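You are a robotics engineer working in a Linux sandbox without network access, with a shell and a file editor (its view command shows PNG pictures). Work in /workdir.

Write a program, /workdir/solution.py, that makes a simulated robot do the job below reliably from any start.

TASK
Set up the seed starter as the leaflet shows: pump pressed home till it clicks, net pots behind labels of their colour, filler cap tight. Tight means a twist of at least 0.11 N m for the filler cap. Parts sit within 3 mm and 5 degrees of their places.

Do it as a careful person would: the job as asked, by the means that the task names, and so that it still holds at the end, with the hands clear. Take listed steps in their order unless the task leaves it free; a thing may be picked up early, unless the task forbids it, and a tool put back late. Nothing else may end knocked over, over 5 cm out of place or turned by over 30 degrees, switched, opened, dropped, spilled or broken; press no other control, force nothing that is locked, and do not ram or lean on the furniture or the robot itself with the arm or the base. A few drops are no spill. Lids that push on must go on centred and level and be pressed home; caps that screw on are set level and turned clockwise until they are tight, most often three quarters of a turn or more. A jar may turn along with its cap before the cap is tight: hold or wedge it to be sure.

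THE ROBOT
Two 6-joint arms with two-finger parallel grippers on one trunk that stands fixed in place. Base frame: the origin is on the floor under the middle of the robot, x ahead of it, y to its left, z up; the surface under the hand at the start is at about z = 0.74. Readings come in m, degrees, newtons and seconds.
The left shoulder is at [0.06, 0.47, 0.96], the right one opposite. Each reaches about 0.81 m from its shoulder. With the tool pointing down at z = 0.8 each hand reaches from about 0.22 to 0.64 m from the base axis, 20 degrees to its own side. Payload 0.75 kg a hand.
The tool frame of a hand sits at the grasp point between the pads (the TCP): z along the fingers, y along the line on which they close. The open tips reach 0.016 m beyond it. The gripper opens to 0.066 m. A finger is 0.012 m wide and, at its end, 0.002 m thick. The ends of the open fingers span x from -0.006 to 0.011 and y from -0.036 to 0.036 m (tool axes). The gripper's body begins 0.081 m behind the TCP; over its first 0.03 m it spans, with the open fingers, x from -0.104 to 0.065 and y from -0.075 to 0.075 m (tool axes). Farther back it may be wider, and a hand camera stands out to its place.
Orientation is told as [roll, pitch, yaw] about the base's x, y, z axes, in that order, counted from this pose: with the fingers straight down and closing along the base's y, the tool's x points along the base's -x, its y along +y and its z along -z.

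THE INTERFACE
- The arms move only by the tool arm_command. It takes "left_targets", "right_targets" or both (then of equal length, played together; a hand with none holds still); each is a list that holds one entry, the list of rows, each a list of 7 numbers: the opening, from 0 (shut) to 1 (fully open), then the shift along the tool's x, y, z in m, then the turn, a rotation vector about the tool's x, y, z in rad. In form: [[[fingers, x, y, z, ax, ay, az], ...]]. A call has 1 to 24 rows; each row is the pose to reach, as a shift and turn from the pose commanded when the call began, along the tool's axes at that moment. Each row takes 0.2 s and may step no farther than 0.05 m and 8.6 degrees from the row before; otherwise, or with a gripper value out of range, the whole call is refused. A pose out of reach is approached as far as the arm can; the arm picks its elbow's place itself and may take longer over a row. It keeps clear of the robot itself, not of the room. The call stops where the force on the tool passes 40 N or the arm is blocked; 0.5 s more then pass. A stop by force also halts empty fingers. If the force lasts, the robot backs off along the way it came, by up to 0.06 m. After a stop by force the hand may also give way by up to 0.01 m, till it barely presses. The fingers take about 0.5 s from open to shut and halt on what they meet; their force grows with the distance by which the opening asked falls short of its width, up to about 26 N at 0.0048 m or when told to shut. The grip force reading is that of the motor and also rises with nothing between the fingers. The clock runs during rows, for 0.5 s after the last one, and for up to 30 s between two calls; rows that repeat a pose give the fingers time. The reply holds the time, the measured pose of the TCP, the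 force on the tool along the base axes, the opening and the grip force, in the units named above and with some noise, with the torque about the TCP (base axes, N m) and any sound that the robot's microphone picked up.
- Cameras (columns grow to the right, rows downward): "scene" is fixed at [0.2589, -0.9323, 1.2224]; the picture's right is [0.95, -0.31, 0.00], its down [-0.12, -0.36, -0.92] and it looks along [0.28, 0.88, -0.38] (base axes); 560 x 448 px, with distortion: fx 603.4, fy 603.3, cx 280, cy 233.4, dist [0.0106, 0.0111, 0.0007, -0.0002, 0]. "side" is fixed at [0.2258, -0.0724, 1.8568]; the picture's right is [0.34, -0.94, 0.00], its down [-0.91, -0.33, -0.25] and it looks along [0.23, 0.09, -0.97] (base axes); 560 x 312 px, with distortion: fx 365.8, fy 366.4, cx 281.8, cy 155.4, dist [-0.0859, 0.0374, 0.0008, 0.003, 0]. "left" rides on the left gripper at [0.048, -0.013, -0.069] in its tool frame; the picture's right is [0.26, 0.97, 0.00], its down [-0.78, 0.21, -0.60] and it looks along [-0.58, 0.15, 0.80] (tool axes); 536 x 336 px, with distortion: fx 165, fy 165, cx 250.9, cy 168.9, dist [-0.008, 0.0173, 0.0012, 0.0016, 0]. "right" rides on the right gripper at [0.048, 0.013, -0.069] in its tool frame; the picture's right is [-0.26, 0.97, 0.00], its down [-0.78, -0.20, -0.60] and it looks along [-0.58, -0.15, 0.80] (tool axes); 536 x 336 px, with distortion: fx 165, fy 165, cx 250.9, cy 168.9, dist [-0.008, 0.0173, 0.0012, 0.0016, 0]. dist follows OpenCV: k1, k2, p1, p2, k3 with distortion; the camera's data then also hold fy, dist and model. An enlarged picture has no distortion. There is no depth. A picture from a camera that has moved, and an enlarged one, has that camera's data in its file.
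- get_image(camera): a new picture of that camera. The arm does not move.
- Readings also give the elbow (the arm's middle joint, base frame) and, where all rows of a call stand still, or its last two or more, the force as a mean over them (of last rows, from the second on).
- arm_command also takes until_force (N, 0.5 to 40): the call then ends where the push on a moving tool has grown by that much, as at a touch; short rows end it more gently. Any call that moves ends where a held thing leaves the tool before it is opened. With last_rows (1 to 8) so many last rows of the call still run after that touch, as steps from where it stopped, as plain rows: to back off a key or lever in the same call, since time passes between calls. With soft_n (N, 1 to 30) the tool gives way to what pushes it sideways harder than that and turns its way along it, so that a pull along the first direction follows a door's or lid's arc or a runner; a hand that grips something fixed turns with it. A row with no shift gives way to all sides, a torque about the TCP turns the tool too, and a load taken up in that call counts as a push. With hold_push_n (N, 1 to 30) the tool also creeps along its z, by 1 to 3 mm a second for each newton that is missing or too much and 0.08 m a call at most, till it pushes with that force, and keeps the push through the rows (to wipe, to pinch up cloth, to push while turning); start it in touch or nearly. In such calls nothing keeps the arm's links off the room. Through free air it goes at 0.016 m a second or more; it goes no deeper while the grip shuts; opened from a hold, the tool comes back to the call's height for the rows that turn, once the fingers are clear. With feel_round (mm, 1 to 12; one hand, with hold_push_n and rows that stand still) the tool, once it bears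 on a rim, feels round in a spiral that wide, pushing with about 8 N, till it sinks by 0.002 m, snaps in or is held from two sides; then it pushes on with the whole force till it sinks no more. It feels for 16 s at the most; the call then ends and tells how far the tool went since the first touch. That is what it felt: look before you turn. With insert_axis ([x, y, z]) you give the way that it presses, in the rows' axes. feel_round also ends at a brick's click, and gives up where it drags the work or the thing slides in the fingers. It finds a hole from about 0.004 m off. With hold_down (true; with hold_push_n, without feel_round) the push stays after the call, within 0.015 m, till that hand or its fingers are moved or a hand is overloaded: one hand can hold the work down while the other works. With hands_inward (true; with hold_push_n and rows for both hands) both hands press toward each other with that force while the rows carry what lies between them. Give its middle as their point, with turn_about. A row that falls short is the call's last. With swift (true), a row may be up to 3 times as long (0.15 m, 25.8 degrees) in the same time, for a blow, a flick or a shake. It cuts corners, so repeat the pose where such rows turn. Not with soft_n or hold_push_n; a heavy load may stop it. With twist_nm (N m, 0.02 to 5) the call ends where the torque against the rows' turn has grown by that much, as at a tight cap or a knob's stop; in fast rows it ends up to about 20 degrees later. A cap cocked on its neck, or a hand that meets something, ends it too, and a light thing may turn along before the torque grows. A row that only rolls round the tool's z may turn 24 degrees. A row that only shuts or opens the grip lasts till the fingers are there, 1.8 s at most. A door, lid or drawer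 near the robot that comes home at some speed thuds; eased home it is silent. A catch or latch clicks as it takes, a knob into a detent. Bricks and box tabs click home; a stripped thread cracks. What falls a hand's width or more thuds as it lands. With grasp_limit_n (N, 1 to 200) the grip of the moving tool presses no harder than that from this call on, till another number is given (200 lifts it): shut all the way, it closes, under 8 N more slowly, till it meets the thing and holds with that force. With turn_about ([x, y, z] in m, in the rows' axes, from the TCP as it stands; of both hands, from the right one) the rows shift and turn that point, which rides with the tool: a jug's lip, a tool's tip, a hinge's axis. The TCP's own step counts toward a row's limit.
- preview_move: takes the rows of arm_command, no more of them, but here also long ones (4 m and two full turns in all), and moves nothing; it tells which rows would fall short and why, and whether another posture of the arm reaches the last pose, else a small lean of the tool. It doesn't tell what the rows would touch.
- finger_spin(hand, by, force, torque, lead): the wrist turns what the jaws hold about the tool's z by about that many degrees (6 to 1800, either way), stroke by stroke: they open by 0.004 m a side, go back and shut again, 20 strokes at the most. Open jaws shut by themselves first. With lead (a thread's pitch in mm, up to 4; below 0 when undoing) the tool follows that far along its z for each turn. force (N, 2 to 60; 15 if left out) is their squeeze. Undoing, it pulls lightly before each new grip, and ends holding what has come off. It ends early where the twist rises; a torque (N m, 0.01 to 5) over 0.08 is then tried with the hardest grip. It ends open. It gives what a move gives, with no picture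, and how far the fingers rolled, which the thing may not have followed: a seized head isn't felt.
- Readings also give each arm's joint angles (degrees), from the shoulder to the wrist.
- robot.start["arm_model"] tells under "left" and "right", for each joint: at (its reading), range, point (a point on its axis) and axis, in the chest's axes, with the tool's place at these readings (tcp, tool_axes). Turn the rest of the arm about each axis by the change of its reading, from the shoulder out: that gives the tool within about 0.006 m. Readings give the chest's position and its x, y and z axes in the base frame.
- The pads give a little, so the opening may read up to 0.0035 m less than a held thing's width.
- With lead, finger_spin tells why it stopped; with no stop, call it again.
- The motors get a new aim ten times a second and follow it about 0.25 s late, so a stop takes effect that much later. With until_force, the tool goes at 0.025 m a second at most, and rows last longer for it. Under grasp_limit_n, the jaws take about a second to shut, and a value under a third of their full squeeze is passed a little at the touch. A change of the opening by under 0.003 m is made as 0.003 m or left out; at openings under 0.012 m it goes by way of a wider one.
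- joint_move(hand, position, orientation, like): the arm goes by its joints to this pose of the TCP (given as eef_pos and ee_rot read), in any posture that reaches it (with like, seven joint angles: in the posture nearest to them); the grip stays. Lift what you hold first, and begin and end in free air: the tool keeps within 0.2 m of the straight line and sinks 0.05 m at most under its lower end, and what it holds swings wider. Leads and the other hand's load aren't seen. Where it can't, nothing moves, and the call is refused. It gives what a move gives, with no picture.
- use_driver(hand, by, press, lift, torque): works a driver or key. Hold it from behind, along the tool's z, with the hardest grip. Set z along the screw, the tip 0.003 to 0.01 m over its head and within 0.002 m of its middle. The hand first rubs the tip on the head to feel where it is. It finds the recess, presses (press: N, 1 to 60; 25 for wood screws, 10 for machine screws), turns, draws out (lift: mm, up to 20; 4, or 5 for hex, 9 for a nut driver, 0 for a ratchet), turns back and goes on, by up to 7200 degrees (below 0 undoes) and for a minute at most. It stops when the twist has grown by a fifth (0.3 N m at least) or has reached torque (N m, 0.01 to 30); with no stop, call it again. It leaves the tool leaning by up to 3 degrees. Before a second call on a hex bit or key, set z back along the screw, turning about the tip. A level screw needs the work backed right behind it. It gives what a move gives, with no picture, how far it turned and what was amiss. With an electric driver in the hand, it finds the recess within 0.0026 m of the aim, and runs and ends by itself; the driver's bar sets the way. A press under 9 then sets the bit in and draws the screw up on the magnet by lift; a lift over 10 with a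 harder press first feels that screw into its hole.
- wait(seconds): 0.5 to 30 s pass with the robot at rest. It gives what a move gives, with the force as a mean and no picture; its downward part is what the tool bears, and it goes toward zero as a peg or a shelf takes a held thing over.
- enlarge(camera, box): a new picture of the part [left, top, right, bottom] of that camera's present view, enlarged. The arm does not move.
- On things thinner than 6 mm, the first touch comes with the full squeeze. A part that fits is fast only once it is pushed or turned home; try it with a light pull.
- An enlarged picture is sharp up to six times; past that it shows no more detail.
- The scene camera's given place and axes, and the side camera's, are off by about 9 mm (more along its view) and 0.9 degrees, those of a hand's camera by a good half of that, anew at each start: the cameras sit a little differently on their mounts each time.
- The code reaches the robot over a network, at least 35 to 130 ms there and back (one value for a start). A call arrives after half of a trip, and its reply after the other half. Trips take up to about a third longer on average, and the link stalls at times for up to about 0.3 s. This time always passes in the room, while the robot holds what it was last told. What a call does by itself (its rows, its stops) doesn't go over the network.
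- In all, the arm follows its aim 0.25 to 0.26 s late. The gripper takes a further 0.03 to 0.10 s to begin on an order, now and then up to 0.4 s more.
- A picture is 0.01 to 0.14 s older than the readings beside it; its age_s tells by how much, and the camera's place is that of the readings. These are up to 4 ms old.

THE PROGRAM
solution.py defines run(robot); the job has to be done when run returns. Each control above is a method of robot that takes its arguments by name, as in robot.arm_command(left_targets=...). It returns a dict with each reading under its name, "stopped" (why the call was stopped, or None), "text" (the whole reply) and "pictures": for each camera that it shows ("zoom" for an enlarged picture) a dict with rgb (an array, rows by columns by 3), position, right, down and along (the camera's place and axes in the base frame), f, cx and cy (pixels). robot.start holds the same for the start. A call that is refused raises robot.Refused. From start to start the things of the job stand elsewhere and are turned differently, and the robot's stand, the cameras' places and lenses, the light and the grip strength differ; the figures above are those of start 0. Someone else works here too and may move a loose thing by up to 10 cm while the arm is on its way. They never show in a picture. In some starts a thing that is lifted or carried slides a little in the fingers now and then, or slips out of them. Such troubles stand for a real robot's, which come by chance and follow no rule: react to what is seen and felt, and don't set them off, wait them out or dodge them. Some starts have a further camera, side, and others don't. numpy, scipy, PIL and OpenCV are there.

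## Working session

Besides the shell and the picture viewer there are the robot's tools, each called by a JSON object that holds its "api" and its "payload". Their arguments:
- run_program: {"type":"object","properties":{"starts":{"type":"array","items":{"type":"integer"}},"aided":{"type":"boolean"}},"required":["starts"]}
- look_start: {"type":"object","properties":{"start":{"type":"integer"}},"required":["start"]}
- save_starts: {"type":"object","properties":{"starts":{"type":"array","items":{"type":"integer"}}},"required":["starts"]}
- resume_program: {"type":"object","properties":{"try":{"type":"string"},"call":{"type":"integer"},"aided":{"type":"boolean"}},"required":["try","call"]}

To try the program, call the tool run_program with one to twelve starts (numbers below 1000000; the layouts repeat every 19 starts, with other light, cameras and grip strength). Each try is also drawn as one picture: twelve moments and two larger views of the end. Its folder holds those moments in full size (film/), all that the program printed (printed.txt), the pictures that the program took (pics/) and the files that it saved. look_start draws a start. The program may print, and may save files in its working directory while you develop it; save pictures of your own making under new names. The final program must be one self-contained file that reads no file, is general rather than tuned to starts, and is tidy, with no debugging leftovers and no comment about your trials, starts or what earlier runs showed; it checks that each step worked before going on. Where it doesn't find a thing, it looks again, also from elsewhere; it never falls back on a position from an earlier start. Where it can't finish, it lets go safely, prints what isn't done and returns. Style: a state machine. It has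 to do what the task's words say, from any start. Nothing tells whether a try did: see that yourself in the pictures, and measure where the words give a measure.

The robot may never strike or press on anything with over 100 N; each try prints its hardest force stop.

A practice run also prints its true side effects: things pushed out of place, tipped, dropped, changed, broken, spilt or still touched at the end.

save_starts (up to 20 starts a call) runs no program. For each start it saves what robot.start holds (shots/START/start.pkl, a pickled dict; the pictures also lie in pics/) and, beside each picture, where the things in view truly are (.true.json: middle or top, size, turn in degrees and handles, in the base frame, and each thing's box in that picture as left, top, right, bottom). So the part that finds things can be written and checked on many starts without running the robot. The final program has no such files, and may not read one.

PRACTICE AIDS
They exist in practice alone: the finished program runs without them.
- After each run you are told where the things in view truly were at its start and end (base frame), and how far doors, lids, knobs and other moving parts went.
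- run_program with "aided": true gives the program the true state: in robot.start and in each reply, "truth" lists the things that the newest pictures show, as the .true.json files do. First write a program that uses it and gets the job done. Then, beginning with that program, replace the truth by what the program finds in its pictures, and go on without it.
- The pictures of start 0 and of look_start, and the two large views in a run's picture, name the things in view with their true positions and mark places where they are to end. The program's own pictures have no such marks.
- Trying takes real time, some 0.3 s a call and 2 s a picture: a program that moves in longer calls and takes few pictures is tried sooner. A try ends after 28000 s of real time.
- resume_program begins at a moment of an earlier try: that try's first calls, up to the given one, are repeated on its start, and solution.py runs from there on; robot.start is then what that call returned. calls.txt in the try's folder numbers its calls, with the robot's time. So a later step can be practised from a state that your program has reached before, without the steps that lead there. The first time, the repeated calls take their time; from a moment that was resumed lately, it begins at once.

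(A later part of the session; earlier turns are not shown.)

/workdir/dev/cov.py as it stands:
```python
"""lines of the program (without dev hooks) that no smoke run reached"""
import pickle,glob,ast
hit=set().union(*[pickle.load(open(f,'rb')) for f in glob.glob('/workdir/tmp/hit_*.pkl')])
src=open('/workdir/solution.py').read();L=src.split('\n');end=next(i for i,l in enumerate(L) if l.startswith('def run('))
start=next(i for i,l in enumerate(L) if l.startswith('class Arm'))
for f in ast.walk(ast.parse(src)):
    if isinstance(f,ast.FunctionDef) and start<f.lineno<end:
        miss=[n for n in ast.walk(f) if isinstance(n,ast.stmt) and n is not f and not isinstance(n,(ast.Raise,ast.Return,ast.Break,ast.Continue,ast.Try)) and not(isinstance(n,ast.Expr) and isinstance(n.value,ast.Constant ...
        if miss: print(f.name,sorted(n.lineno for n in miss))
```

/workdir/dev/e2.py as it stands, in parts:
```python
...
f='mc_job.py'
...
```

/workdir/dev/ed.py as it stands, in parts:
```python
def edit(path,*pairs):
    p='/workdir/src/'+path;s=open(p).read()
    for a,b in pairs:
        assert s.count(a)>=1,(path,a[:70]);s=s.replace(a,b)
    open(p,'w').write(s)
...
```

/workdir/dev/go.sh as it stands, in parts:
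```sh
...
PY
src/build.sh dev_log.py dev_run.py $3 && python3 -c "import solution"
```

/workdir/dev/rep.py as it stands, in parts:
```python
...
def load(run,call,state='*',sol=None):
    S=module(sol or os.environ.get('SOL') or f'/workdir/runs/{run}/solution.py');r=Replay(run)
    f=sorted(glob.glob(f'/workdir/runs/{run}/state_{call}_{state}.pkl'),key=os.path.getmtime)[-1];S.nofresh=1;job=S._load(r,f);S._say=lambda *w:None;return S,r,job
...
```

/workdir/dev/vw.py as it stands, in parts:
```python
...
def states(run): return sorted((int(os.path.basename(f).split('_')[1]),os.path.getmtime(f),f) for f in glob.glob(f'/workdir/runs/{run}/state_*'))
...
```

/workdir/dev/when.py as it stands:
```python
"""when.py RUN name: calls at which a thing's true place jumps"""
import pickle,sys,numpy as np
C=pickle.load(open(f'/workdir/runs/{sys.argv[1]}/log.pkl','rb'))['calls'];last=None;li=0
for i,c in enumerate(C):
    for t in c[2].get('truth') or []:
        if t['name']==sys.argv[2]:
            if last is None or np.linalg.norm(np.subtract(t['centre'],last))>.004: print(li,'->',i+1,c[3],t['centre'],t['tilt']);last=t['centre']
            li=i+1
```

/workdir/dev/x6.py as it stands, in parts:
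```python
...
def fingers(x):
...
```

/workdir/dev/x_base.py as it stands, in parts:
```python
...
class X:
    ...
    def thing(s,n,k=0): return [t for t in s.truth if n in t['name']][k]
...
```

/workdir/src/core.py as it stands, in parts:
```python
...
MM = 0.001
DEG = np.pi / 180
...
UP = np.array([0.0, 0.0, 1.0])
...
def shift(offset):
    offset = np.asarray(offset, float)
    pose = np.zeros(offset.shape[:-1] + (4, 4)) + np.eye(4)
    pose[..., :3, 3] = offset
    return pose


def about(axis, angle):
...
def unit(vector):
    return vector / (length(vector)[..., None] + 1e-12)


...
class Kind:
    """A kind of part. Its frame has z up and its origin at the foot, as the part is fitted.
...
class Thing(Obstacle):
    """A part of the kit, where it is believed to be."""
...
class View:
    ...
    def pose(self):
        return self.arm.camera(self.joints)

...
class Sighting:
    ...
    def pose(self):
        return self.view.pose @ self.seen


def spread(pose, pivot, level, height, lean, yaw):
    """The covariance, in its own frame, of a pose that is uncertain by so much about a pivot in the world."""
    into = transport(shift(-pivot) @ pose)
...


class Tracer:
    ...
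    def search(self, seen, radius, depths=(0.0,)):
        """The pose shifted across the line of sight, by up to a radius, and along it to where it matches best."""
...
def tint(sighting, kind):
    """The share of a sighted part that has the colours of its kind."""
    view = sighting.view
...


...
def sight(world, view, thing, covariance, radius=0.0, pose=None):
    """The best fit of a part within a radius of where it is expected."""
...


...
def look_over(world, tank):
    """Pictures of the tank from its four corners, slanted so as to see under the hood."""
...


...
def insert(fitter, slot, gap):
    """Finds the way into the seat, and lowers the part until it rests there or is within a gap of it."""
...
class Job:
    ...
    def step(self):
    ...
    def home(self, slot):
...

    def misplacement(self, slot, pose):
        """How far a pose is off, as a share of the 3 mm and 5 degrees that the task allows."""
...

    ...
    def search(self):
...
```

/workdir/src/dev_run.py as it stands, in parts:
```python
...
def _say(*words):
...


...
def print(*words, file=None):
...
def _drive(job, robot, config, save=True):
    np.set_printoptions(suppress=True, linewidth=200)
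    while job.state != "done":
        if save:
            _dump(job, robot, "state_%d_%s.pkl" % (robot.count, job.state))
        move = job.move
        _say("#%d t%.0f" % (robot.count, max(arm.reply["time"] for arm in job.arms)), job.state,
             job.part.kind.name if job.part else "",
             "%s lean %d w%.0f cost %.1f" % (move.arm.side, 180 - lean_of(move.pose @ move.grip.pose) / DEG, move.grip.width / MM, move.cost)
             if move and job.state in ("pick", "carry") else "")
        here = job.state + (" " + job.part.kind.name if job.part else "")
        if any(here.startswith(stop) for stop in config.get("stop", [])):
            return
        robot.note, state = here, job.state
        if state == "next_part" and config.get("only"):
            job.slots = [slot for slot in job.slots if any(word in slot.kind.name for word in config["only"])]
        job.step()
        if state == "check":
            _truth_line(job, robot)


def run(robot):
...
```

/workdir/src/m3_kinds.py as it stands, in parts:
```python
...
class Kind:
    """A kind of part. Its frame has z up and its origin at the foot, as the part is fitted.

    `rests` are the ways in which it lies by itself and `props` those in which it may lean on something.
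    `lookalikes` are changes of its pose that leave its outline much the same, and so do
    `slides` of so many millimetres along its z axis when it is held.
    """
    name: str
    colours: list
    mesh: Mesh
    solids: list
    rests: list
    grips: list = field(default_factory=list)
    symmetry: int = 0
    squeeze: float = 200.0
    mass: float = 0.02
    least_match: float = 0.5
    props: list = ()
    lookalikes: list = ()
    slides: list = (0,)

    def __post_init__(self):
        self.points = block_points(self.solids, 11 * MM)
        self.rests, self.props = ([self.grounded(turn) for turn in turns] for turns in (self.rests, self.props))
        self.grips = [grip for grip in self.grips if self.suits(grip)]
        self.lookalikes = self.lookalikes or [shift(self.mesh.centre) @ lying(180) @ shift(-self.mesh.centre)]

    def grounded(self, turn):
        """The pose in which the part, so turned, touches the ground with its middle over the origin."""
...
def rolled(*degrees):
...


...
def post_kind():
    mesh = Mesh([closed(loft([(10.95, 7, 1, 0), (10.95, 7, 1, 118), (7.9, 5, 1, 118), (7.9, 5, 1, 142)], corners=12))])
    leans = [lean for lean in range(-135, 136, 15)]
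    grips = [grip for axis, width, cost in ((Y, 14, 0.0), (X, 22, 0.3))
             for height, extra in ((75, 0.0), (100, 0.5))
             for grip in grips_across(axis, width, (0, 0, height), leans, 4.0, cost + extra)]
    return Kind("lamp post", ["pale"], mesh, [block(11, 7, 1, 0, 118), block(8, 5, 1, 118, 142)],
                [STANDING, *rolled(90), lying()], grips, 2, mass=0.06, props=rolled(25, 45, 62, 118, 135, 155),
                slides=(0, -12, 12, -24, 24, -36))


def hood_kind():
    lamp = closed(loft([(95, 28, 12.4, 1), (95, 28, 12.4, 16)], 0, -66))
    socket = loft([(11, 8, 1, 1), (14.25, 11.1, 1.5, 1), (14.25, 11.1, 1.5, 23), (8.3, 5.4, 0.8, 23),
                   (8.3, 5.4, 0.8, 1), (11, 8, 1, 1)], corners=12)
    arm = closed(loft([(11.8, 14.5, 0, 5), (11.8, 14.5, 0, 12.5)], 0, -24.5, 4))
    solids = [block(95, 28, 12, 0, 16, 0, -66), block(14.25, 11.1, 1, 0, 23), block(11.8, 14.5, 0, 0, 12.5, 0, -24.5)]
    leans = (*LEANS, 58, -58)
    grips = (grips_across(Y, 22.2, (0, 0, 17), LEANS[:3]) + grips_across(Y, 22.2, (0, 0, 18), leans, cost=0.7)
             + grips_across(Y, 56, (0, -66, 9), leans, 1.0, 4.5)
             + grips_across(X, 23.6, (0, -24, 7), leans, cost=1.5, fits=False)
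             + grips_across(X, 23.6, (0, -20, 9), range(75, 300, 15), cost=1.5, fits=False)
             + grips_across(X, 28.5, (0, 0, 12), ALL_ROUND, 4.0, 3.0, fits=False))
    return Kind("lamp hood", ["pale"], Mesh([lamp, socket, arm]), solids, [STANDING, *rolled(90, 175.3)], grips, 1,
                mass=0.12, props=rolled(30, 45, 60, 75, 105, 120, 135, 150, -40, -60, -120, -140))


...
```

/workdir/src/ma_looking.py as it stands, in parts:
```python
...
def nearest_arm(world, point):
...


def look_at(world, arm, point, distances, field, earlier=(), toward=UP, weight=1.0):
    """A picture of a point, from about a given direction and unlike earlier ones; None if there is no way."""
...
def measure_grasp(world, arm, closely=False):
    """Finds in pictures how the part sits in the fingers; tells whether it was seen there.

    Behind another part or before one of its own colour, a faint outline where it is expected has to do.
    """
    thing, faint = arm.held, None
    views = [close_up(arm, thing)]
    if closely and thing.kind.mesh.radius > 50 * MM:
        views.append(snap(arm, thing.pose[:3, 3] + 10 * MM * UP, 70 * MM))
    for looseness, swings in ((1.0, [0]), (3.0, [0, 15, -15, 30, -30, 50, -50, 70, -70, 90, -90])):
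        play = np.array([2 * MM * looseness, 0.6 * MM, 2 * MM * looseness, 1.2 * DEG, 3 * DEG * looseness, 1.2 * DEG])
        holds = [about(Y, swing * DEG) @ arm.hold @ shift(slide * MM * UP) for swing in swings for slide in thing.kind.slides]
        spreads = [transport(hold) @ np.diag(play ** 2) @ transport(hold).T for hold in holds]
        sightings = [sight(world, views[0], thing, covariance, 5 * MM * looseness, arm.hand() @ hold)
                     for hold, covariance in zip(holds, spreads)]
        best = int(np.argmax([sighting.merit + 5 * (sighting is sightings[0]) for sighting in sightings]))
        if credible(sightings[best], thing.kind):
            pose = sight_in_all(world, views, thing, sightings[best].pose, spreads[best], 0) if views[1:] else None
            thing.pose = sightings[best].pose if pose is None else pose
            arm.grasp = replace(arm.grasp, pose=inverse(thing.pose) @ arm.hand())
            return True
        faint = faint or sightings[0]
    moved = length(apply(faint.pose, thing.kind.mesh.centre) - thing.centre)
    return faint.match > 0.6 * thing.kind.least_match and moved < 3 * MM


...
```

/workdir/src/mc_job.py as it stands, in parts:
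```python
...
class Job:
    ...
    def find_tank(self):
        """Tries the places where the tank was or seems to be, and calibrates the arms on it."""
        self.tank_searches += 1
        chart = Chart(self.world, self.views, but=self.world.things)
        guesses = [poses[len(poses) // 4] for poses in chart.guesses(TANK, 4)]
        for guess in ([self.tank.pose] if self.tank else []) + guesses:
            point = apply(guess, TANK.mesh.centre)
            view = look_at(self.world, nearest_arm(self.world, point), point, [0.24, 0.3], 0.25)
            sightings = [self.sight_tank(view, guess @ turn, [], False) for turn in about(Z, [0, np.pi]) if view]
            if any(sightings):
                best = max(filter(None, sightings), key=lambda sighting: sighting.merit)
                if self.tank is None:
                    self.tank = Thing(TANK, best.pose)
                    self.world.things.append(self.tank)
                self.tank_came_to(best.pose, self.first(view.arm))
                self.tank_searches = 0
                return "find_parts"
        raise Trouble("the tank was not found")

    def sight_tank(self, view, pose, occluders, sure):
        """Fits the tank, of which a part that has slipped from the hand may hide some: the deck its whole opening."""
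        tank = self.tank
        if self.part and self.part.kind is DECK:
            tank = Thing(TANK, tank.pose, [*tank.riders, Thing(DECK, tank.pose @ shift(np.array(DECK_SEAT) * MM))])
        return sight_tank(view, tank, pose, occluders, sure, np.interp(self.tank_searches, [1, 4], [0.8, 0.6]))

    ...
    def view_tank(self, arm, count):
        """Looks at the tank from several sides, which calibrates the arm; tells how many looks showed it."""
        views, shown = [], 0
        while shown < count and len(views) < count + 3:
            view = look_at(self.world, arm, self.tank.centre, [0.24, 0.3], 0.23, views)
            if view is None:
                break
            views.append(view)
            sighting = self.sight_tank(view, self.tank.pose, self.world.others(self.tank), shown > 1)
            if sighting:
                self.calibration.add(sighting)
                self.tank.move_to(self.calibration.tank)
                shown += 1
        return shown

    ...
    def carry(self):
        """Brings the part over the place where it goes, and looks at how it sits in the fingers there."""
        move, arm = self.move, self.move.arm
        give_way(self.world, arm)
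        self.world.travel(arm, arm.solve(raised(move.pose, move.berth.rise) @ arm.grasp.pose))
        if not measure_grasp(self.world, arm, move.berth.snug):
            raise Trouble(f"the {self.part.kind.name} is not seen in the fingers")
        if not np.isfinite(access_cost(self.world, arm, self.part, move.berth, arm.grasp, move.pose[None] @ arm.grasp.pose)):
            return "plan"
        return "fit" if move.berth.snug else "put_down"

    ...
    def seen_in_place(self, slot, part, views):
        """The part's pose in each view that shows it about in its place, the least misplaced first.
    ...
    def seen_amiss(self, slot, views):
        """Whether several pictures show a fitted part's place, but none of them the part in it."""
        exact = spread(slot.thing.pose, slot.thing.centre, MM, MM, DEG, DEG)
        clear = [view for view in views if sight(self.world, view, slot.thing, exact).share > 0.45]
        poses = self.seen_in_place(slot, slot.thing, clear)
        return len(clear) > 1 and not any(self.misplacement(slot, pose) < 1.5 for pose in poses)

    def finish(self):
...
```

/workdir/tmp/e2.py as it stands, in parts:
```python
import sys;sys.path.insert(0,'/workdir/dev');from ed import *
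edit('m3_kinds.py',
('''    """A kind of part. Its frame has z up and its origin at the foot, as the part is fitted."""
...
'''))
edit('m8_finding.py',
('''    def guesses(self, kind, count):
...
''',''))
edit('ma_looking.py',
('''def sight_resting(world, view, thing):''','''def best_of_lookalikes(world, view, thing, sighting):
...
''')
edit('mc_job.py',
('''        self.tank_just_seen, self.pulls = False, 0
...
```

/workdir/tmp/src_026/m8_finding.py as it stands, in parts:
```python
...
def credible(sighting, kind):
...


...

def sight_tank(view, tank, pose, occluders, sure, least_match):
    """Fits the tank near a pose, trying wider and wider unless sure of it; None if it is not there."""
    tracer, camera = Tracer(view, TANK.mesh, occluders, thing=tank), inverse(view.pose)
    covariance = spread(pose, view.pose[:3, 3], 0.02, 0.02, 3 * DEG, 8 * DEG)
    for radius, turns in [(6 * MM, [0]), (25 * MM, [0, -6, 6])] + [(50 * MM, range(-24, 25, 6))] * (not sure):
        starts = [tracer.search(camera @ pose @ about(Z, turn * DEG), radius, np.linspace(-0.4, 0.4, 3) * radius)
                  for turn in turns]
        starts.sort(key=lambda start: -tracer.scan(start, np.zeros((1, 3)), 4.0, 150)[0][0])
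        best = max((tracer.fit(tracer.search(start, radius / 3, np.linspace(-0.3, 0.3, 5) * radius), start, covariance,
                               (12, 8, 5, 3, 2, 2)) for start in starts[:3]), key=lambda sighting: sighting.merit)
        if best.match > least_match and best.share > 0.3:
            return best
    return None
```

```bash
cd /workdir; dev/tw 028_start180 262 276 170 | head -12; echo ...; dev/tw 028_start180 410 418 170 | head -20; echo ...; dev/tw 028_start180 668 690 150 | head -50; python3 dev/when.py 028_start180 'grow deck' | head -8; python3 dev/when.py 028_start180 'seed starter tank' | head
```

```text
#272 t471 check pump 
     sight #274 pump m0.81 s0.91 t0.97 [ 0.9 -0.2  0.5] [ 0.  -0.4  0.5]
     sight #274 pump m0.81 s0.91 t0.97 [ 0.7 -0.3  0. ] [ 0.1 -0.3  0.7]
     TRUE water pump [ 32. -22.  31.] yaw -15 tilt 0 | believed [ 32.3 -21.3  30.6]
#274 t472 next_part pump 
#274 t472 plan deck 
#274 t472 pick deck left lean 0 w57 cost 3.8
     sight #277 deck m0.15 s0.75 t0.00 [-10.5  -0.    0. ] [ 0.  -0.   0.5]
     sight #277 deck m0.21 s0.48 t0.00 [-2.3  0.1  0.7] [-1.5  0.1 -0. ]
     sight #277 deck m0.07 s0.96 t0.02 [-3.  -0.3  0.6] [-0.2 -0.  -0.2]
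  TROUBLE pick: the deck is not where it was
...
#413 t689 plan green net pot 
#413 t689 carry green net pot left lean 0 w40 cost 2.1
     sight #416 green net pot m0.91 s0.80 t0.96 [-0.   0.1 -0.5] [ 0.1  0.3 -0. ]
     grasp True [-0.   0.   0.5] [0.  0.3 0. ] w 38.9
#416 t694 fit green net pot 
     sight #417 tank m0.92 s0.29 t0.78 [ 2.   0.8 -1.8] [ 0.4 -0.4  0. ]
  TROUBLE fit: the tank is not where it was
#417 t694 recover green net pot 
#417 t694 survey_table green net pot 
...
#669 t1062 fit peat cone 
     sight #670 tank m0.90 s0.26 t0.76 [ 0.   0.3 -0.2] [ 0.  -0.1 -0. ]
     sight #670 tank m0.89 s0.26 t0.76 [ 0.   0.2 -0.1] [ 0. -0. -0.]
     lower to 34.0  -> [-1.8  1.2 36.1] [0.4, -0.4, 1.5]  
     lower to 14.0  -> [-1.2  1.2 15.7] [1.3, -0.6, 1.3]  
#683 t1076 secure peat cone 
#686 t1080 check peat cone 
     sight #688 peat cone m0.94 s0.63 t0.68 [-3.1  2.9  0.8] [ 1.7  2.1 -0.2]
     sight #688 peat cone m0.94 s0.65 t0.70 [-2.2  2.2  0. ] [0.2 0.1 0.9]
     sight #700 peat cone m0.94 s0.63 t0.68 [-3.1  2.9  0.8] [ 1.7  2.1 -0.2]
     sight #700 peat cone m0.94 s0.65 t0.70 [-2.2  2.2  0. ] [0.2 0.1 0.9]
     sight #700 peat cone m0.90 s0.82 t0.89 [-2.3  1.   1.6] [-1.2 -0.3  0.3]
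     sight #700 peat cone m0.90 s0.87 t0.92 [-2.5  1.7  0. ] [-0.   0.  -0.2]
     sight #700 peat cone m0.92 s0.81 t0.88 [-2.5  0.9  1.7] [-2.1 -0.2  0.2]
     sight #700 peat cone m0.91 s0.86 t0.93 [-2.6  2.   0. ] [-0.1  0.  -0.1]
     sight #700 peat cone m0.93 s0.80 t0.88 [-1.3  1.2  1.8] [-1.3 -1.9  1.2]
     sight #700 peat cone m0.91 s0.85 t0.91 [-2.4  1.7  0. ] [-0.  -0.   0.2]
  TROUBLE check: the peat cone does not sit well
     TRUE peat cone [ 62. -25.  68.] yaw 43 tilt 0 | believed [ 62.3 -24.5  67.8]
0 -> 1 wake [0.423, -0.012, 0.756] 0
129 -> 130 pick deck [0.42, -0.011, 0.78] 1
130 -> 131 carry deck [0.4, 0.177, 0.835] 16
131 -> 132 carry deck [0.326, 0.294, 0.775] 1
134 -> 135 put_down deck [0.326, 0.295, 0.758] 1
135 -> 136 put_down deck [0.326, 0.296, 0.749] 1
274 -> 275 pick deck [0.253, 0.32, 0.748] 0
376 -> 377 pick deck [0.252, 0.322, 0.773] 1
0 -> 1 wake [0.577, -0.04, 0.791] 0
169 -> 170 pull_tank [0.452, -0.028, 0.791] 0
170 -> 171 pull_tank [0.337, -0.011, 0.787] 5
171 -> 172 pull_tank [0.315, -0.003, 0.783] 0
172 -> 173 pull_tank [0.309, -0.001, 0.783] 0
```

```bash
cd /workdir; grep -E "TRUE|TROUBLE" runs/028_start180/trace.txt | head -32 | cut -c1-140; grep -hE "TRUE (peat|sprout)" runs/02[78]_*/trace.txt | python3 -c "
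import sys,re,numpy as np
R={}
for l in sys.stdin:
    n=l.split()[1]; v=[float(x) for x in re.search(r'\[(.*?)\]',l).group(1).split()]
    d=np.hypot(v[0]-64*round(v[0]/64),v[1]+22); R.setdefault(n,[]).append(round(d,1))
for n in R: print(n,len(R[n]),sorted(R[n])[-15:],np.mean(R[n]))
"
```

```text
     TRUE water pump [ 32. -22.  31.] yaw -15 tilt 0 | believed [ 32.3 -21.3  30.6]
  TROUBLE pick: the deck is not where it was
     TRUE grow deck [  1. -22.  64.] yaw -180 tilt 0 | believed [  0.8 -21.7  64.3]
  TROUBLE fit: the tank is not where it was
     TRUE green net pot [-63. -23.  63.] yaw 67 tilt 0 | believed [-63.8 -22.3  63. ]
     TRUE purple net pot [  1. -22.  63.] yaw -132 tilt 0 | believed [  0.8 -21.7  63. ]
     TRUE orange net pot [ 63. -23.  63.] yaw -69 tilt 0 | believed [ 62.5 -23.1  62.9]
     TRUE peat cone [-64. -21.  68.] yaw -28 tilt 0 | believed [-63.5 -21.7  67.8]
     TRUE peat cone [  1. -23.  68.] yaw -121 tilt 0 | believed [  0.2 -22.8  67.8]
  TROUBLE check: the peat cone does not sit well
     TRUE peat cone [ 62. -25.  68.] yaw 43 tilt 0 | believed [ 62.3 -24.5  67.8]
     TRUE peat cone [ 64. -23.  68.] yaw -48 tilt 0 | believed [ 63.8 -22.5  67.8]
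  TROUBLE check: the dome does not sit well
     TRUE sprouting dome [-66. -24.  92.] yaw -137 tilt 0 | believed [-66.1 -23.2  91.2]
  TROUBLE check: the dome does not sit well
     TRUE sprouting dome [-66. -24.  92.] yaw -136 tilt 0 | believed [-66.4 -24.   91.2]
     TRUE sprouting dome [-64. -24.  92.] yaw -132 tilt 0 | believed [-65.1 -23.5  91.1]
     TRUE sprouting dome [ -0. -22.  92.] yaw -37 tilt 0 | believed [  0.3 -21.7  91.2]
     TRUE sprouting dome [ 64. -23.  92.] yaw 15 tilt 0 | believed [ 64.  -22.6  91.2]
     TRUE filler cap [-88.  37.  70.] yaw -89 tilt 0 | believed [-88.2  38.3  70. ]
     TRUE lamp post [  0.  44. 133.] yaw 1 tilt 0 | believed [  1.4  43.9 133. ]
     TRUE lamp hood [ -0.  -3. 189.] yaw 0 tilt 4 | believed [  1.4  -2.3 189.1]
  TROUBLE inspect: no longer in place: lamp post
  TROUBLE find_tank: the tank was not found
  TROUBLE find_tank: the tank was not found
  TROUBLE find_tank: the tank was not found
  TROUBLE find_tank: the tank was not found
  TROUBLE find_tank: the tank was not found
  TROUBLE find_tank: the tank was not found
  TROUBLE find_tank: the tank was not found
  TROUBLE find_tank: the tank was not found
  TROUBLE find_tank: the tank was not found
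peat 50 [np.float64(1.4), np.float64(1.4), np.float64(1.6), np.float64(1.6), np.float64(1.6), np.float64(1.7), np.float64(1.9), np.float64(1.9), np.float64(2.0), np.float64(2.0), np.float64(2.0), np.float64(2.3), np.float64(2.3), np.float64(2.7), np.float64(3.6)] 1.156
sprouting 47 [np.float64(1.4), np.float64(1.4), np.float64(1.4), np.float64(1.4), np.float64(1.4), np.float64(1.4), np.float64(1.6), np.float64(2.0), np.float64(2.0), np.float64(2.0), np.float64(2.2), np.float64(2.2), np.float64(2.2), np.float64(2.8), np.float64(2.8)] 1.1212765957446809
```

```bash
cd /workdir; cat dev/when.py; cat > dev/drift.py <<'E'
"""drift.py RUN..: offsets (mm, tank frame) of fitted parts from their nominal places, when first checked and at the end"""
import pickle,sys,numpy as np,glob
for d in sorted(sum([glob.glob('/workdir/runs/'+a+'*') for a in sys.argv[1:]],[])):
    L=pickle.load(open(d+'/log.pkl','rb'));tank=None;hist={}
    for i,c in enumerate(L['calls']):
        T=c[2].get('truth') or []
        tank=next((t for t in T if t['name']=='seed starter tank'),None)
        if not tank: continue
        a=np.radians(tank['yaw']);R=np.array([[np.cos(a),np.sin(a)],[-np.sin(a),np.cos(a)]])
        for t in T:
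            z={'peat cone':.808,'sprouting dome':.832,'grow deck':.804}.get(t['name'],.803 if 'pot' in t['name'] and 'mat' not in t['name'] else None)
            if z is None or abs(t['centre'][2]-z)>.0011: continue
            p=R@(np.array(t['centre'][:2])-tank['centre'][:2])*1e3;k=round(p[0]/64);e=p-[64*k,-22]
            if np.hypot(*e)<8: hist.setdefault((t['name'].split()[-1],k),[]).append((i,e,c[3] if len(c)>3 else ''))
    print(d.split('/')[-1],' '.join('%s%d %.1f>%.1f'%(n,k,np.hypot(*np.mean([h[1] for h in H[3:8] or H],0)),np.hypot(*np.mean([h[1] for h in H[-5:]],0))) for (n,k),H in hist.items() if n in('cone','dome')))
    if len(sys.argv)==2 and 'start' in sys.argv[1]:
        for key,H in hist.items():
            last=None;out=[]
            for i,e,n in H:
                if last is None or np.hypot(*(e-last))>0.9: out.append('%d%s %s'%(i,'',e.round(0)));last=e
            print(key,' | '.join(out))
E
cd dev; ./L drift.py 028_start180; ./L drift.py 028 027
```

```text
"""when.py RUN name: calls at which a thing's true place jumps"""
import pickle,sys,numpy as np
C=pickle.load(open(f'/workdir/runs/{sys.argv[1]}/log.pkl','rb'))['calls'];last=None;li=0
for i,c in enumerate(C):
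    for t in c[2].get('truth') or []:
        if t['name']==sys.argv[2]:
            if last is None or np.linalg.norm(np.subtract(t['centre'],last))>.004: print(li,'->',i+1,c[3],t['centre'],t['tilt']);last=t['centre']
            li=i+1
028_start180 cone-1 1.0>4.1 cone0 1.4>1.4 cone1 3.6>1.4 dome-1 2.8>2.2 dome0 0.0>0.0 dome1 1.0>1.0
('deck', 0) 389 [1. 1.] | 391 [ 1. -0.] | 578 [-0. -0.] | 579 [-1. -1.] | 798 [-0. -1.] | 799 [-1. -1.] | 836 [-0. -1.] | 922 [-0. -0.] | 928 [-0. -1.] | 943 [-0. -0.] | 944 [-0. -1.] | 959 [-0. -0.] | 991 [-0. -1.]
('pot', -1) 522 [ 1. -1.] | 579 [ 0. -1.] | 612 [ 0. -0.] | 755 [-1. -1.] | 756 [-1. -2.] | 757 [-1. -1.] | 783 [-1. -2.] | 798 [ 0. -2.] | 799 [-1. -2.] | 822 [-2. -2.] | 825 [-1. -2.] | 834 [ 0. -1.] | 836 [ 1. -0.] | 838 [ 0. -2.] | 922 [ 0. -1.] | 928 [ 0. -2.]
('pot', 0) 550 [ 1. -0.] | 578 [-0. -0.] | 579 [-1. -1.] | 649 [-1. -0.] | 756 [-1. -1.] | 836 [-0. -1.] | 865 [-0. -0.] | 866 [-0. -1.] | 922 [-0. -0.] | 928 [-0. -1.] | 943 [-0. -0.] | 991 [-0. -1.]
('pot', 1) 580 [-1. -1.] | 786 [-1. -2.] | 836 [ 0. -1.] | 838 [ 0. -2.] | 892 [-1. -0.] | 893 [ 0. -0.] | 894 [-1. -0.] | 896 [ 0. -1.] | 922 [ 0. -0.] | 928 [ 0. -1.] | 943 [ 0. -0.] | 991 [ 0. -1.]
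('cone', -1) 612 [0. 1.] | 755 [ 0. -0.] | 756 [ 0. -1.] | 757 [ 0. -0.] | 758 [-1. -0.] | 786 [-1. -1.] | 796 [-1. -2.] | 798 [ 0. -1.] | 799 [-1. -2.] | 822 [-2. -2.] | 834 [-2. -1.] | 836 [-1. -1.] | 838 [ 0. -3.] | 892 [-1. -3.] | 1021 [-1. -4.] | 1073 [-1. -3.] | 1074 [-1. -4.] | 1133 [-1. -3.] | 1134 [-1. -4.]
('cone', 0) 649 [ 1. -1.] | 786 [-0. -1.] | 798 [ 1. -1.] | 822 [-0. -1.] | 836 [ 1. -1.] | 922 [ 1. -0.] | 928 [ 1. -1.]
('cone', 1) 683 [-2. -3.] | 707 [-3. -2.] | 728 [ 0. -1.] | 786 [ 0. -2.] | 836 [ 1. -1.] | 838 [ 1. -2.] | 865 [ 1. -1.] | 892 [ 0. -0.] | 893 [ 1. -1.] | 894 [ 0. -1.] | 896 [ 1. -1.] | 922 [ 1. -0.] | 928 [ 1. -1.] | 943 [ 1. -0.] | 991 [ 1. -1.]
('dome', -1) 759 [-2. -2.] | 783 [-1. -2.] | 784 [-2. -2.] | 838 [ 0. -2.] | 865 [ 0. -1.] | 892 [-1. -1.] | 920 [-1. -2.] | 922 [-1. -1.] | 928 [-1. -2.] | 943 [-1. -1.] | 991 [-1. -2.]
('dome', 0) 867 [-0. -0.]
('dome', 1) 897 [ 0. -1.] | 922 [ 0. -0.] | 928 [ 0. -1.] | 943 [ 0. -0.] | 991 [ 0. -1.]
027_start136 cone-1 1.6>1.8 cone0 1.1>1.7 cone1 0.6>0.6 dome-1 0.6>0.6 dome0 1.1>1.1 dome1 1.0>1.0
027_start152 cone-1 0.4>0.0 cone0 2.0>0.0 cone1 1.3>1.0 dome-1 0.6>1.0 dome0 0.4>0.0 dome1 1.4>1.4
027_start153 cone-1 1.2>1.2 cone0 0.4>0.4 cone1 2.6>1.3 dome-1 1.3>1.2 dome0 0.6>1.1 dome1 0.6>1.2
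027_start157 cone-1 0.4>1.2 cone0 0.6>1.2 cone1 1.3>2.0 dome-1 0.4>0.4 dome0 0.4>0.4 dome1 1.3>1.3
027_start161 
027_start162 cone-1 1.0>0.8 cone0 1.2>1.3 cone1 1.0>1.9 dome-1 1.1>0.3 dome0 1.6>0.2 dome1 0.6>1.7
027_start165 cone-1 0.6>1.3 cone0 1.6>1.9 cone1 1.6>1.8 dome-1 1.2>1.2 dome0 1.2>1.2 dome1 1.4>1.8
027_start168 cone-1 0.6>1.1 cone0 1.2>0.6 cone1 1.4>1.1 dome-1 0.6>1.6 dome0 0.4>1.2 dome1 1.1>1.1
028_start173 cone-1 0.0>0.0 cone0 1.0>1.0 cone1 1.0>1.0 dome-1 1.4>1.4 dome0 1.0>1.0 dome1 0.0>1.0
028_start174 cone-1 0.8>0.4 cone0 2.3>1.0 cone1 0.8>1.1 dome-1 0.4>1.4 dome0 0.8>0.8 dome1 0.2>0.3
028_start179 cone-1 1.0>1.0 cone0 1.0>1.4 cone1 1.4>1.0 dome-1 1.4>1.4 dome0 2.2>2.2 dome1 1.4>1.4
028_start180 cone-1 1.0>4.1 cone0 1.4>1.4 cone1 3.6>1.4 dome-1 2.8>2.2 dome0 0.0>0.0 dome1 1.0>1.0
028_start182 cone-1 0.0>1.4 cone0 1.0>1.0 cone1 0.0>1.0 dome-1 2.0>2.0 dome0 1.0>1.0 dome1 1.0>1.0
028_start183 cone-1 2.4>3.3 cone0 1.0>2.0 cone1 2.0>1.1 dome-1 1.3>1.3 dome0 2.2>1.0 dome1 1.1>1.1
028_start184 cone-1 1.9>1.0 cone0 1.1>0.8 cone1 1.7>2.0 dome-1 1.1>0.4 dome0 0.4>0.8 dome1 0.4>1.5
028_start188 cone-1 1.0>2.2 cone0 2.0>2.0 cone1 2.0>2.0 dome-1 1.4>1.0 dome0 2.0>2.0 dome1 2.2>2.2
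```

```bash
cd /workdir/dev; cat > w24.py <<'E'
import rep,sys,numpy as np,cv2,glob,os,vw,dataclasses
cv2.setNumThreads(1)
for run in sys.argv[1:]:
    for call in [c for c,_,f in vw.states(run) if f.endswith('inspect.pkl')]:
        S,r,job=rep.load(run,call,'inspect')
        try: views=S.look_over(job.world,job.tank)
        except rep.End: print('end');continue
        out=[]
        for slot in job.slots:
            if slot.kind in S.LOCKING: continue
            part=slot.thing or S.Thing(slot.kind,job.home(slot))
            near=S.spread(part.pose,part.centre,.0015,.0015,2*S.DEG,2*S.DEG)
            G=[S.sight(job.world,v,part,near,.003) for v in views]
            clear=sum(g.share>.45 for g in G)
            ok=[g.match for g in G if g.share>.2 and S.tint(g,slot.kind)>S.LEAST_TINT and job.misplacement(slot,g.pose)<1.5]
            if clear>1: out.append('%s%s %d:%.2f'%('' if slot.thing else '-',slot.kind.name.split()[-1],clear,max(ok,default=0)))
        print(run[-3:],call,len(views),' '.join(out),flush=True)
E
(./L w24.py 028_start173 028_start174 028_start179 028_start180 > ../tmp/a.txt 2>&1 &); ./L w24.py 028_start182 028_start183 028_start184 028_start188; sleep 20; cat ../tmp/a.txt
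```

```text
182 658 4 dome 4:0.92 dome 4:0.87 dome 4:0.91 -post 4:0.00 -hood 4:0.05
182 780 4 dome 3:0.88 dome 3:0.88 dome 2:0.79 post 2:0.68 hood 4:0.90
183 705 4 dome 4:0.95 dome 4:0.90 dome 4:0.93 -post 4:-0.02 -hood 4:0.03
183 823 4 dome 2:0.88 dome 3:0.87 post 2:0.71 hood 4:0.93
184 718 4 dome 4:0.95 dome 4:0.88 dome 4:0.94 -post 4:0.07 -hood 4:0.02
184 840 4 dome 2:0.91 post 2:0.78 hood 4:0.90
188 392 4 deck 4:0.89 pot 4:0.97 -pot 4:0.00 -pot 4:0.00 -cone 4:0.00 -cone 4:0.00 -cone 4:0.00 -dome 4:0.32 -dome 4:0.03 -dome 4:0.23 -post 4:0.05 -hood 4:0.25
188 840 4 dome 4:0.93 dome 4:0.86 dome 4:0.91 -post 4:0.03 -hood 4:0.31
188 937 4 dome 2:0.93 dome 4:0.87 dome 3:0.93 post 2:0.81 hood 4:0.89
173 635 4 dome 4:0.93 dome 4:0.87 dome 4:0.92 -post 4:0.02 -hood 4:0.10
173 785 4 dome 4:0.94 dome 4:0.93 dome 4:0.91 post 4:0.87 -hood 4:0.10
173 881 4 dome 4:0.94 dome 4:0.92 dome 4:0.91 post 4:0.88 -hood 4:0.09
173 977 4 dome 4:0.94 dome 4:0.92 dome 4:0.92 post 4:0.85 -hood 4:0.14
173 1129 4 dome 4:0.94 dome 4:0.92 dome 4:0.92 post 3:0.80 -hood 4:0.10
173 1183 4 dome 2:0.91 post 2:0.67 hood 4:0.90
174 706 4 dome 4:0.94 dome 4:0.87 dome 4:0.92 -post 4:-0.04 -hood 4:0.05
174 802 4 dome 3:0.88 post 2:0.71 hood 4:0.91
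179 691 4 dome 4:0.90 dome 4:0.87 dome 4:0.92 -post 4:0.01 -hood 4:0.30
179 784 4 dome 3:0.93 dome 4:0.92 dome 3:0.94 post 2:0.68 hood 4:0.89
180 495 4 deck 4:0.77 -pot 4:0.00 -pot 4:0.00 -pot 4:0.00 -cone 4:0.00 -cone 4:0.00 -cone 4:0.00 -dome 4:0.12 -dome 4:0.12 -dome 4:0.29 -post 4:0.59 -hood 4:0.15
180 1036 4 dome 4:0.94 dome 4:0.88 dome 4:0.89 -post 4:-0.02 -hood 4:0.03
```

```bash
cd /workdir/dev; cat ed.py; cat > /tmp/e1.py <<'E'
import sys; sys.path.insert(0,'/workdir/dev')
from ed import *
edit('m3_kinds.py',
('''    `lookalikes` are changes of its pose that leave its outline much the same, and so do
    `slides` of so many millimetres along its z axis when it is held.
''','''    `lookalikes` are changes of its pose that leave its outline much the same,
    and `slips` those that it is apt to make in the fingers.
'''),
('    slides: list = (0,)\n','    slips: list = ()\n'),
('                slides=(0, -12, 12, -24, 24, -36))','                slips=[shift(slide * MM * UP) for slide in (-12, 12, -24, 24, -36)])'),
('''mass=0.12, props=rolled(30, 45, 60, 75, 105, 120, 135, 150, -40, -60, -120, -140))''',
 '''mass=0.12, props=rolled(30, 45, 60, 75, 105, 120, 135, 150, -40, -60, -120, -140),
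                slips=[shift(-drop * MM * UP) @ about(X, sag * DEG) for drop, sag in ((4, 3), (8, 6), (11, 10))])'''))
edit('ma_looking.py',
('''        holds = [about(Y, swing * DEG) @ arm.hold @ shift(slide * MM * UP) for swing in swings for slide in thing.kind.slides]
''','''        holds = [about(Y, swing * DEG) @ arm.hold @ slip for swing in swings for slip in [np.eye(4), *thing.kind.slips]]
'''))
edit('m8_finding.py',
('''def sight_tank(view, tank, pose, occluders, sure, least_match):
    """Fits the tank near a pose, trying wider and wider unless sure of it; None if it is not there."""
''','''def sight_tank(view, tank, pose, occluders, sure, searches):
    """Fits the tank near a pose, trying wider and wider unless sure of it; None if it is not there.

    The more searches it takes, the less has to be seen of it.
    """
    least_match, least_share = np.interp(searches, [1, 4], [0.8, 0.6]), np.interp(searches, [1, 2], [0.3, 0.2])
'''),
('best.share > 0.3:','best.share > least_share:'))
edit('mc_job.py',
('''            view = look_at(self.world, nearest_arm(self.world, point), point, [0.24, 0.3], 0.25)
''','''            view = self.look_at_tank(nearest_arm(self.world, point), point, 0.25)
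'''),
('''    def sight_tank(self, view, pose, occluders, sure):
''','''    def look_at_tank(self, arm, point, field, earlier=()):
        """A picture from above; after a search in vain, from the side of the post, where the hood hides little."""
        slanted = self.tank is not None and self.tank_searches > 1
        aspect = (unit(UP + 0.8 * self.tank.pose[:3, Y]), 4.0) if slanted else ()
        return look_at(self.world, arm, point, [0.24, 0.3], field, earlier, *aspect)

    def sight_tank(self, view, pose, occluders, sure):
'''),
('sure, np.interp(self.tank_searches, [1, 4], [0.8, 0.6]))','sure, self.tank_searches)'),
('''            view = look_at(self.world, arm, self.tank.centre, [0.24, 0.3], 0.23, views)
''','''            view = self.look_at_tank(arm, self.tank.centre, 0.23, views)
'''),
('''        """Brings the part over the place where it goes, and looks at how it sits in the fingers there."""
''','''        """Brings the part over the place where it goes, and looks at how it sits in the fingers there.

        If that cannot be made out, the part has to be put down and taken anew.
        """
'''),
('''        if not measure_grasp(self.world, arm, move.berth.snug):
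            raise''','''        if not measure_grasp(self.world, arm, move.berth.snug) and (move.berth.snug or self.failures < 2):
            arm.grasp.fits = False
            raise'''),
('''        exact = spread(slot.thing.pose, slot.thing.centre, MM, MM, DEG, DEG)
        clear = [view for view in views if sight(self.world, view, slot.thing, exact).share > 0.45]
        poses = self.seen_in_place(slot, slot.thing, clear)
        return len(clear) > 1 and not any(self.misplacement(slot, pose) < 1.5 for pose in poses)
''','''        near = spread(slot.thing.pose, slot.thing.centre, 1.5 * MM, 1.5 * MM, 2 * DEG, 2 * DEG)
        sightings = [sight(self.world, view, slot.thing, near, 3 * MM) for view in views]
        in_place = any(credible(each, slot.kind) and self.misplacement(slot, each.pose) < 1.5 for each in sightings)
        return not in_place and sum(each.share > 0.45 for each in sightings) > 1
'''))
E
python3 /tmp/e1.py && ./go.sh '' '' && grep -n "slides" ../src/m*.py; cat ../src/m5_world.py
```

```text
def edit(path,*pairs):
    p='/workdir/src/'+path;s=open(p).read()
    for a,b in pairs:
        assert s.count(a)>=1,(path,a[:70]);s=s.replace(a,b)
    open(p,'w').write(s)
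def between(path,start,end,new):
    p='/workdir/src/'+path;s=open(p).read();a=s.index(start);b=s.index(end,a+1) if end else len(s)
    open(p,'w').write(s[:a]+new+s[b:])
{"resume": "", "stop": [], "only": []}
../src/mb_handling.py:130:        """Dips one corner of a square end into its seat, slides it against both walls and rights the part.
# ----------------------------------------------------------------------------- the world

FAR = 50 * MM
CELL = 2.5 * MM
CELLS = grid(np.arange(252) * CELL + 0.19, np.arange(-248, 248) * CELL, [0.0]).reshape(252, -1, 3)


@dataclass(eq=False)
class Obstacle:
    solids: list
    pose: np.ndarray

    def distance(self, points):
        """The signed distance of points from the obstacle, but no more than FAR."""
        local = apply(inverse(self.pose), points)
        solids = np.array(self.solids)
        low, high = (solids[:, :3] - solids[:, 3:6]).min(0) - FAR, (solids[:, :3] + solids[:, 3:6]).max(0) + FAR
        near = ((local > low) & (local < high)).all(-1)
        distance = np.full(near.shape, FAR)
        if near.any():
            distance[near] = np.minimum(np.min([block_distance(solid, local[near]) for solid in solids], 0), FAR)
        return distance


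class Thing(Obstacle):
    """A part of the kit, where it is believed to be."""

    def __init__(self, kind, pose, riders=()):
        super().__init__(kind.solids, pose)
        self.kind, self.riders = kind, list(riders)

    def move_to(self, pose):
        """Changes the pose, and that of the parts which are fitted to this one."""
        for rider in self.riders:
            rider.pose = pose @ inverse(self.pose) @ rider.pose
        self.pose = pose

    @property
    def centre(self):
        return apply(self.pose, self.kind.mesh.centre)

    @property
    def points(self):
        return apply(self.pose, self.kind.points)


TABLE = Obstacle([block(400, 900, 0, 500, TABLE_TOP / MM, 600)], np.eye(4))
ROBOT_BASE = Obstacle([block(200, 700, 0, 700, 775), block(120, 700, 0, 700, 1300)], np.eye(4))
UNSURVEYED = Obstacle([block(400, 800, 0, 700, 895, 600), block(100, 800, 0, 700, 1100, 800)], np.eye(4))
POST_HOLDER = [block(20, 16, 0, 0, 14)]
HAND_SOLIDS = [block(30, 58, 20, -90, 0), block(80, 75, 40, -150, -85, -28), rod(40, -250, -150)]
FOREARM_RADIUS = 45 * MM


class World:
    """What stands on the table, and how much room it leaves to the arms."""

    def __init__(self, arms):
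        self.arms = arms
        self.things, self.holders, self.doubts, self.misses = [], [], [], []
        self.fixtures = [TABLE, ROBOT_BASE, UNSURVEYED]
        self.mat = self.leaflet = None
        self.table = np.ones(CELLS.shape[:2], bool)

    def over_mat(self, points):
        """How far within the mat's edge points lie, seen from above."""
        local = apply(inverse(self.mat.pose), points)
        return (self.mat.solids[0][3:5] - np.abs(local[..., :2])).min(-1)

    def ground(self, points, bearers=()):
        """The height of the mat or table under points, or of some upright things that stand there."""
        height = np.where(self.over_mat(points) > 0, MAT_TOP, TABLE_TOP) if self.mat else MAT_TOP + 0 * points[..., Z]
        for bearer in bearers:
            local = apply(inverse(bearer.pose), points) * [1, 1, 0]
            for solid in bearer.solids:
                under = block_distance(solid, local + solid[Z] * UP) < 0
                height = np.where(under, np.maximum(height, bearer.pose[Z, 3] + solid[Z] + solid[5]), height)
        return height

    def rests_level(self, kind, pose, margin=0.0):
        """Whether a part lies wholly on the mat or wholly beside it."""
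        over = self.over_mat(apply(pose, kind.points))
        return (over.min(-1) > margin) | (over.max(-1) < -margin)

    def settled(self, kind, pose):
        """The pose in which a part comes to rest there; across the mat's edge it may tip."""
        uneven = self.mat and not self.rests_level(kind, pose)
        return settle(kind, pose, self.ground, np.arange(-18, 19, 1.5) * DEG if uneven else [0.0])

    def phantom(self, kind, pose):
        """Whether a hand has twice failed to take a part that seemed to be in this pose."""
        centre = apply(pose, kind.mesh.centre)
        return sum(miss.kind is kind and length(miss.centre - centre) < 10 * MM and lean_of(inverse(pose) @ miss.pose) < 0.5
                   for miss in self.misses) > 1

    def others(self, thing):
        return [other for other in self.things if other is not thing]

    def holder(self, thing):
        return next((arm for arm in self.arms if arm.held is thing), None)

    def obstacles(self, ignore=()):
        limbs = [limb for arm in self.arms if arm not in ignore
                 for limb in (Obstacle(HAND_SOLIDS, arm.hand()), Obstacle([rod(45, 0, 300)], arm.forearm()))]
        return [obstacle for obstacle in self.fixtures + self.holders + self.things + limbs if obstacle not in ignore]

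    def rooms(self, arm, joints, opening=None, ignore=()):
        """Per obstacle and set of joints, the distance from the arm; with its load, unless an opening is given."""
        own = [finger_points(max(arm.width, arm.opening) if opening is None else opening), BODY_POINTS]
        if arm.held and opening is None:
            own.append(apply(arm.hold, arm.held.kind.points))
        forearm = apply(arm.forearm(joints), np.outer([0.2, 0.25, 0.3], UP))
        points = np.concatenate([forearm, apply(arm.hand(joints), np.vstack(own))], -2)
        swell = np.zeros(points.shape[-2])
        swell[:3], swell[3 + len(own[0]):][:len(BODY_POINTS)] = FOREARM_RADIUS, BODY_SWELL
        distances = [obstacle.distance(points) for obstacle in self.obstacles((*ignore, arm, arm.held))]
        return np.array([np.where(distance < FAR, distance - swell, FAR).min(-1) for distance in distances])

    def room(self, arm, joints, opening=None, ignore=()):
        return self.rooms(arm, joints, opening, ignore).min(0)

    def route(self, arm, goal, margin=22 * MM):
        """Joint angles that lead to the goal, with the shoulder raised as far as the way needs; or None."""
        best, best_room = None, -np.inf
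        for lift in np.array([0, 4, 8, 13, 19, 26, 35]) * DEG:
            ends = [arm.joints, goal]
            raised = [end - np.eye(6)[1] * np.clip(end[1] - JOINTS_LOW[1], 0, lift) for end in ends]
            path = joint_path(arm, [ends[0], *raised, ends[1]])
            room = self.room(arm, path)
            along = np.r_[0, np.cumsum(length(np.diff(arm.hand(path)[:, :3, 3], axis=0)))]
            needed = np.minimum(margin, np.minimum(room[0] + 0.15 * along, room[-1] + 0.15 * (along[-1] - along)))
            spare = (room - needed).min()
            if spare > -3 * MM:
                return path[1:]
            if spare > best_room and room.min() > min(6 * MM, room[0] - MM, room[-1] - MM):
                best, best_room = path[1:], spare
        return best

    def travel(self, arm, goal):
        """Takes the arm through free air to the given joint angles."""
        arm.regain_aim()
        path = self.route(arm, goal)
        if path is None:
            raise Trouble(f"no free way for the {arm.side} arm")
        arm.bias = np.zeros(6)
        if arm.follow(path, rest=1):
            raise Trouble(f"the {arm.side} arm was stopped on its way: {arm.reply['stopped']}")


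def settle(kind, pose, ground, angles):
    """The part lowered onto the ground, and tipped by those of the angles that bring its weight lowest."""
    weight, turns = apply(pose, kind.points.mean(0)), grid([0], [0], [0], angles, angles, [0])
    poses = shift(weight) @ rigid(turns) @ shift(-weight) @ pose
    points = apply(poses, kind.mesh.vertices if len(turns) == 1 else kind.points)
    rises = (ground(points) - points[..., Z]).max(1)
    best = np.argmin(rises + 0.002 * length(turns))
    return shift(rises[best] * UP) @ poses[best]


def cell_values(values, points):
    """What a map over all cells, or over every so many of them, holds under points."""
    cells = np.round((points - CELLS[0, 0])[..., :2] / CELL * len(values) / len(CELLS)).astype(int)
    return values[tuple(np.moveaxis(cells.clip(0, np.subtract(values.shape, 1)), -1, 0))]


def joint_path(arm, corners):
    """Joint angles along straight lines between corners, a row apart; slower downward, where a hit would be hard."""
    path = [corners[0]]
    for start, end in zip(corners, corners[1:]):
        hands = arm.hand(np.linspace(start, end, 9))
        steps = pose_change(hands[:-1], hands[1:])
        rows = np.max([length(steps[:, :3]) / (28 * MM if arm.held else 36 * MM), -steps[:, Z] / (15 * MM),
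                       length(steps[:, 3:]) / (7.5 * DEG)])
        path += list(np.linspace(start, end, int(np.ceil(8 * rows - 1e-6)) + 1)[1:])
    return np.array(path + [corners[-1]] * (len(path) == 1))
```

```bash
cd /workdir/dev; python3 - <<'E'
from ed import *
edit('dev_run.py',('''        job.step()
        if state == "check":''','''        job.step()
        if job.state == "finish" and config.get("late") and job.slots and job.slots[-1].thing and not hasattr(job, "late"):
            job.late, job.state = True, "recover"
            _say("  TROUBLE (late recover test)")
        if state == "check":'''))
E
OPT='{"late": true}' ./go.sh '' ''; rm -f ../tmp/hit_*; (./L smoke.py a 028_start173:600:1300 028_start174:680:960 > ../tmp/sa.txt 2>&1 &) ; ./L smoke.py b 028_start184 028_start188:280:420 > ../tmp/sb.txt 2>&1; while pgrep -f smoke.py >/dev/null; do sleep 3; done; cat ../tmp/sa.txt ../tmp/sb.txt; python3 cov.py | tr '\n' ';'
```

```text
{"resume": "", "stop": [], "late": true, "only": []}
173 704 carry lamp hood was recover now fit
173 799 carry lamp hood was recover now fit
173 895 carry lamp hood was recover now fit
173 991 carry lamp hood was recover now fit
173 1183 inspect lamp hood was recover now next_part
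028_start173 70 states 99s
174 802 inspect lamp hood was recover now next_part
028_start174 29 states 44s
028_start184 153 states 81s
028_start188 21 states 18s
camera_pose [727, 728, 729];measure_grasp [1767, 1768];hunt [1791, 1792, 1793, 1794, 1795, 1796, 1797, 1798, 1799];shut_on [1863];__init__ [575, 576, 577, 578, 579, 580, 581, 582, 583, 584, 585, 586];__init__ [791, 792, 793, 794, 795];ground [806, 807, 808, 809];__init__ [1184];guesses_on [1352, 1353, 1354, 1355, 1356, 1358, 1359];enter_by_corner [1969];__init__ [2069, 2070, 2071, 2072, 2073, 2074, 2075, 2076, 2077];step [2085, 2086, 2087, 2089, 2091, 2092];state_after [2095, 2096, 2097, 2098, 2100];sight_tank [2154];find_parts [2192, 2197, 2199];found_at_seat [2227, 2228, 2229, 2230, 2231, 2232];clear_way [2266];watch_tank [2300];next_part [2314];pick [2359, 2365];carry [2379];check [2450];retry [2484, 2485];search [2496, 2497, 2498, 2499, 2501];inspect [2509, 2510, 2511, 2512];clear_hands [2536, 2537, 2538, 2539, 2540];put_aside [2545, 2546, 2547, 2549, 2550, 2551];
```

```bash
cd /workdir
cp -r src tmp/src_029
```

```text
(no output)
```

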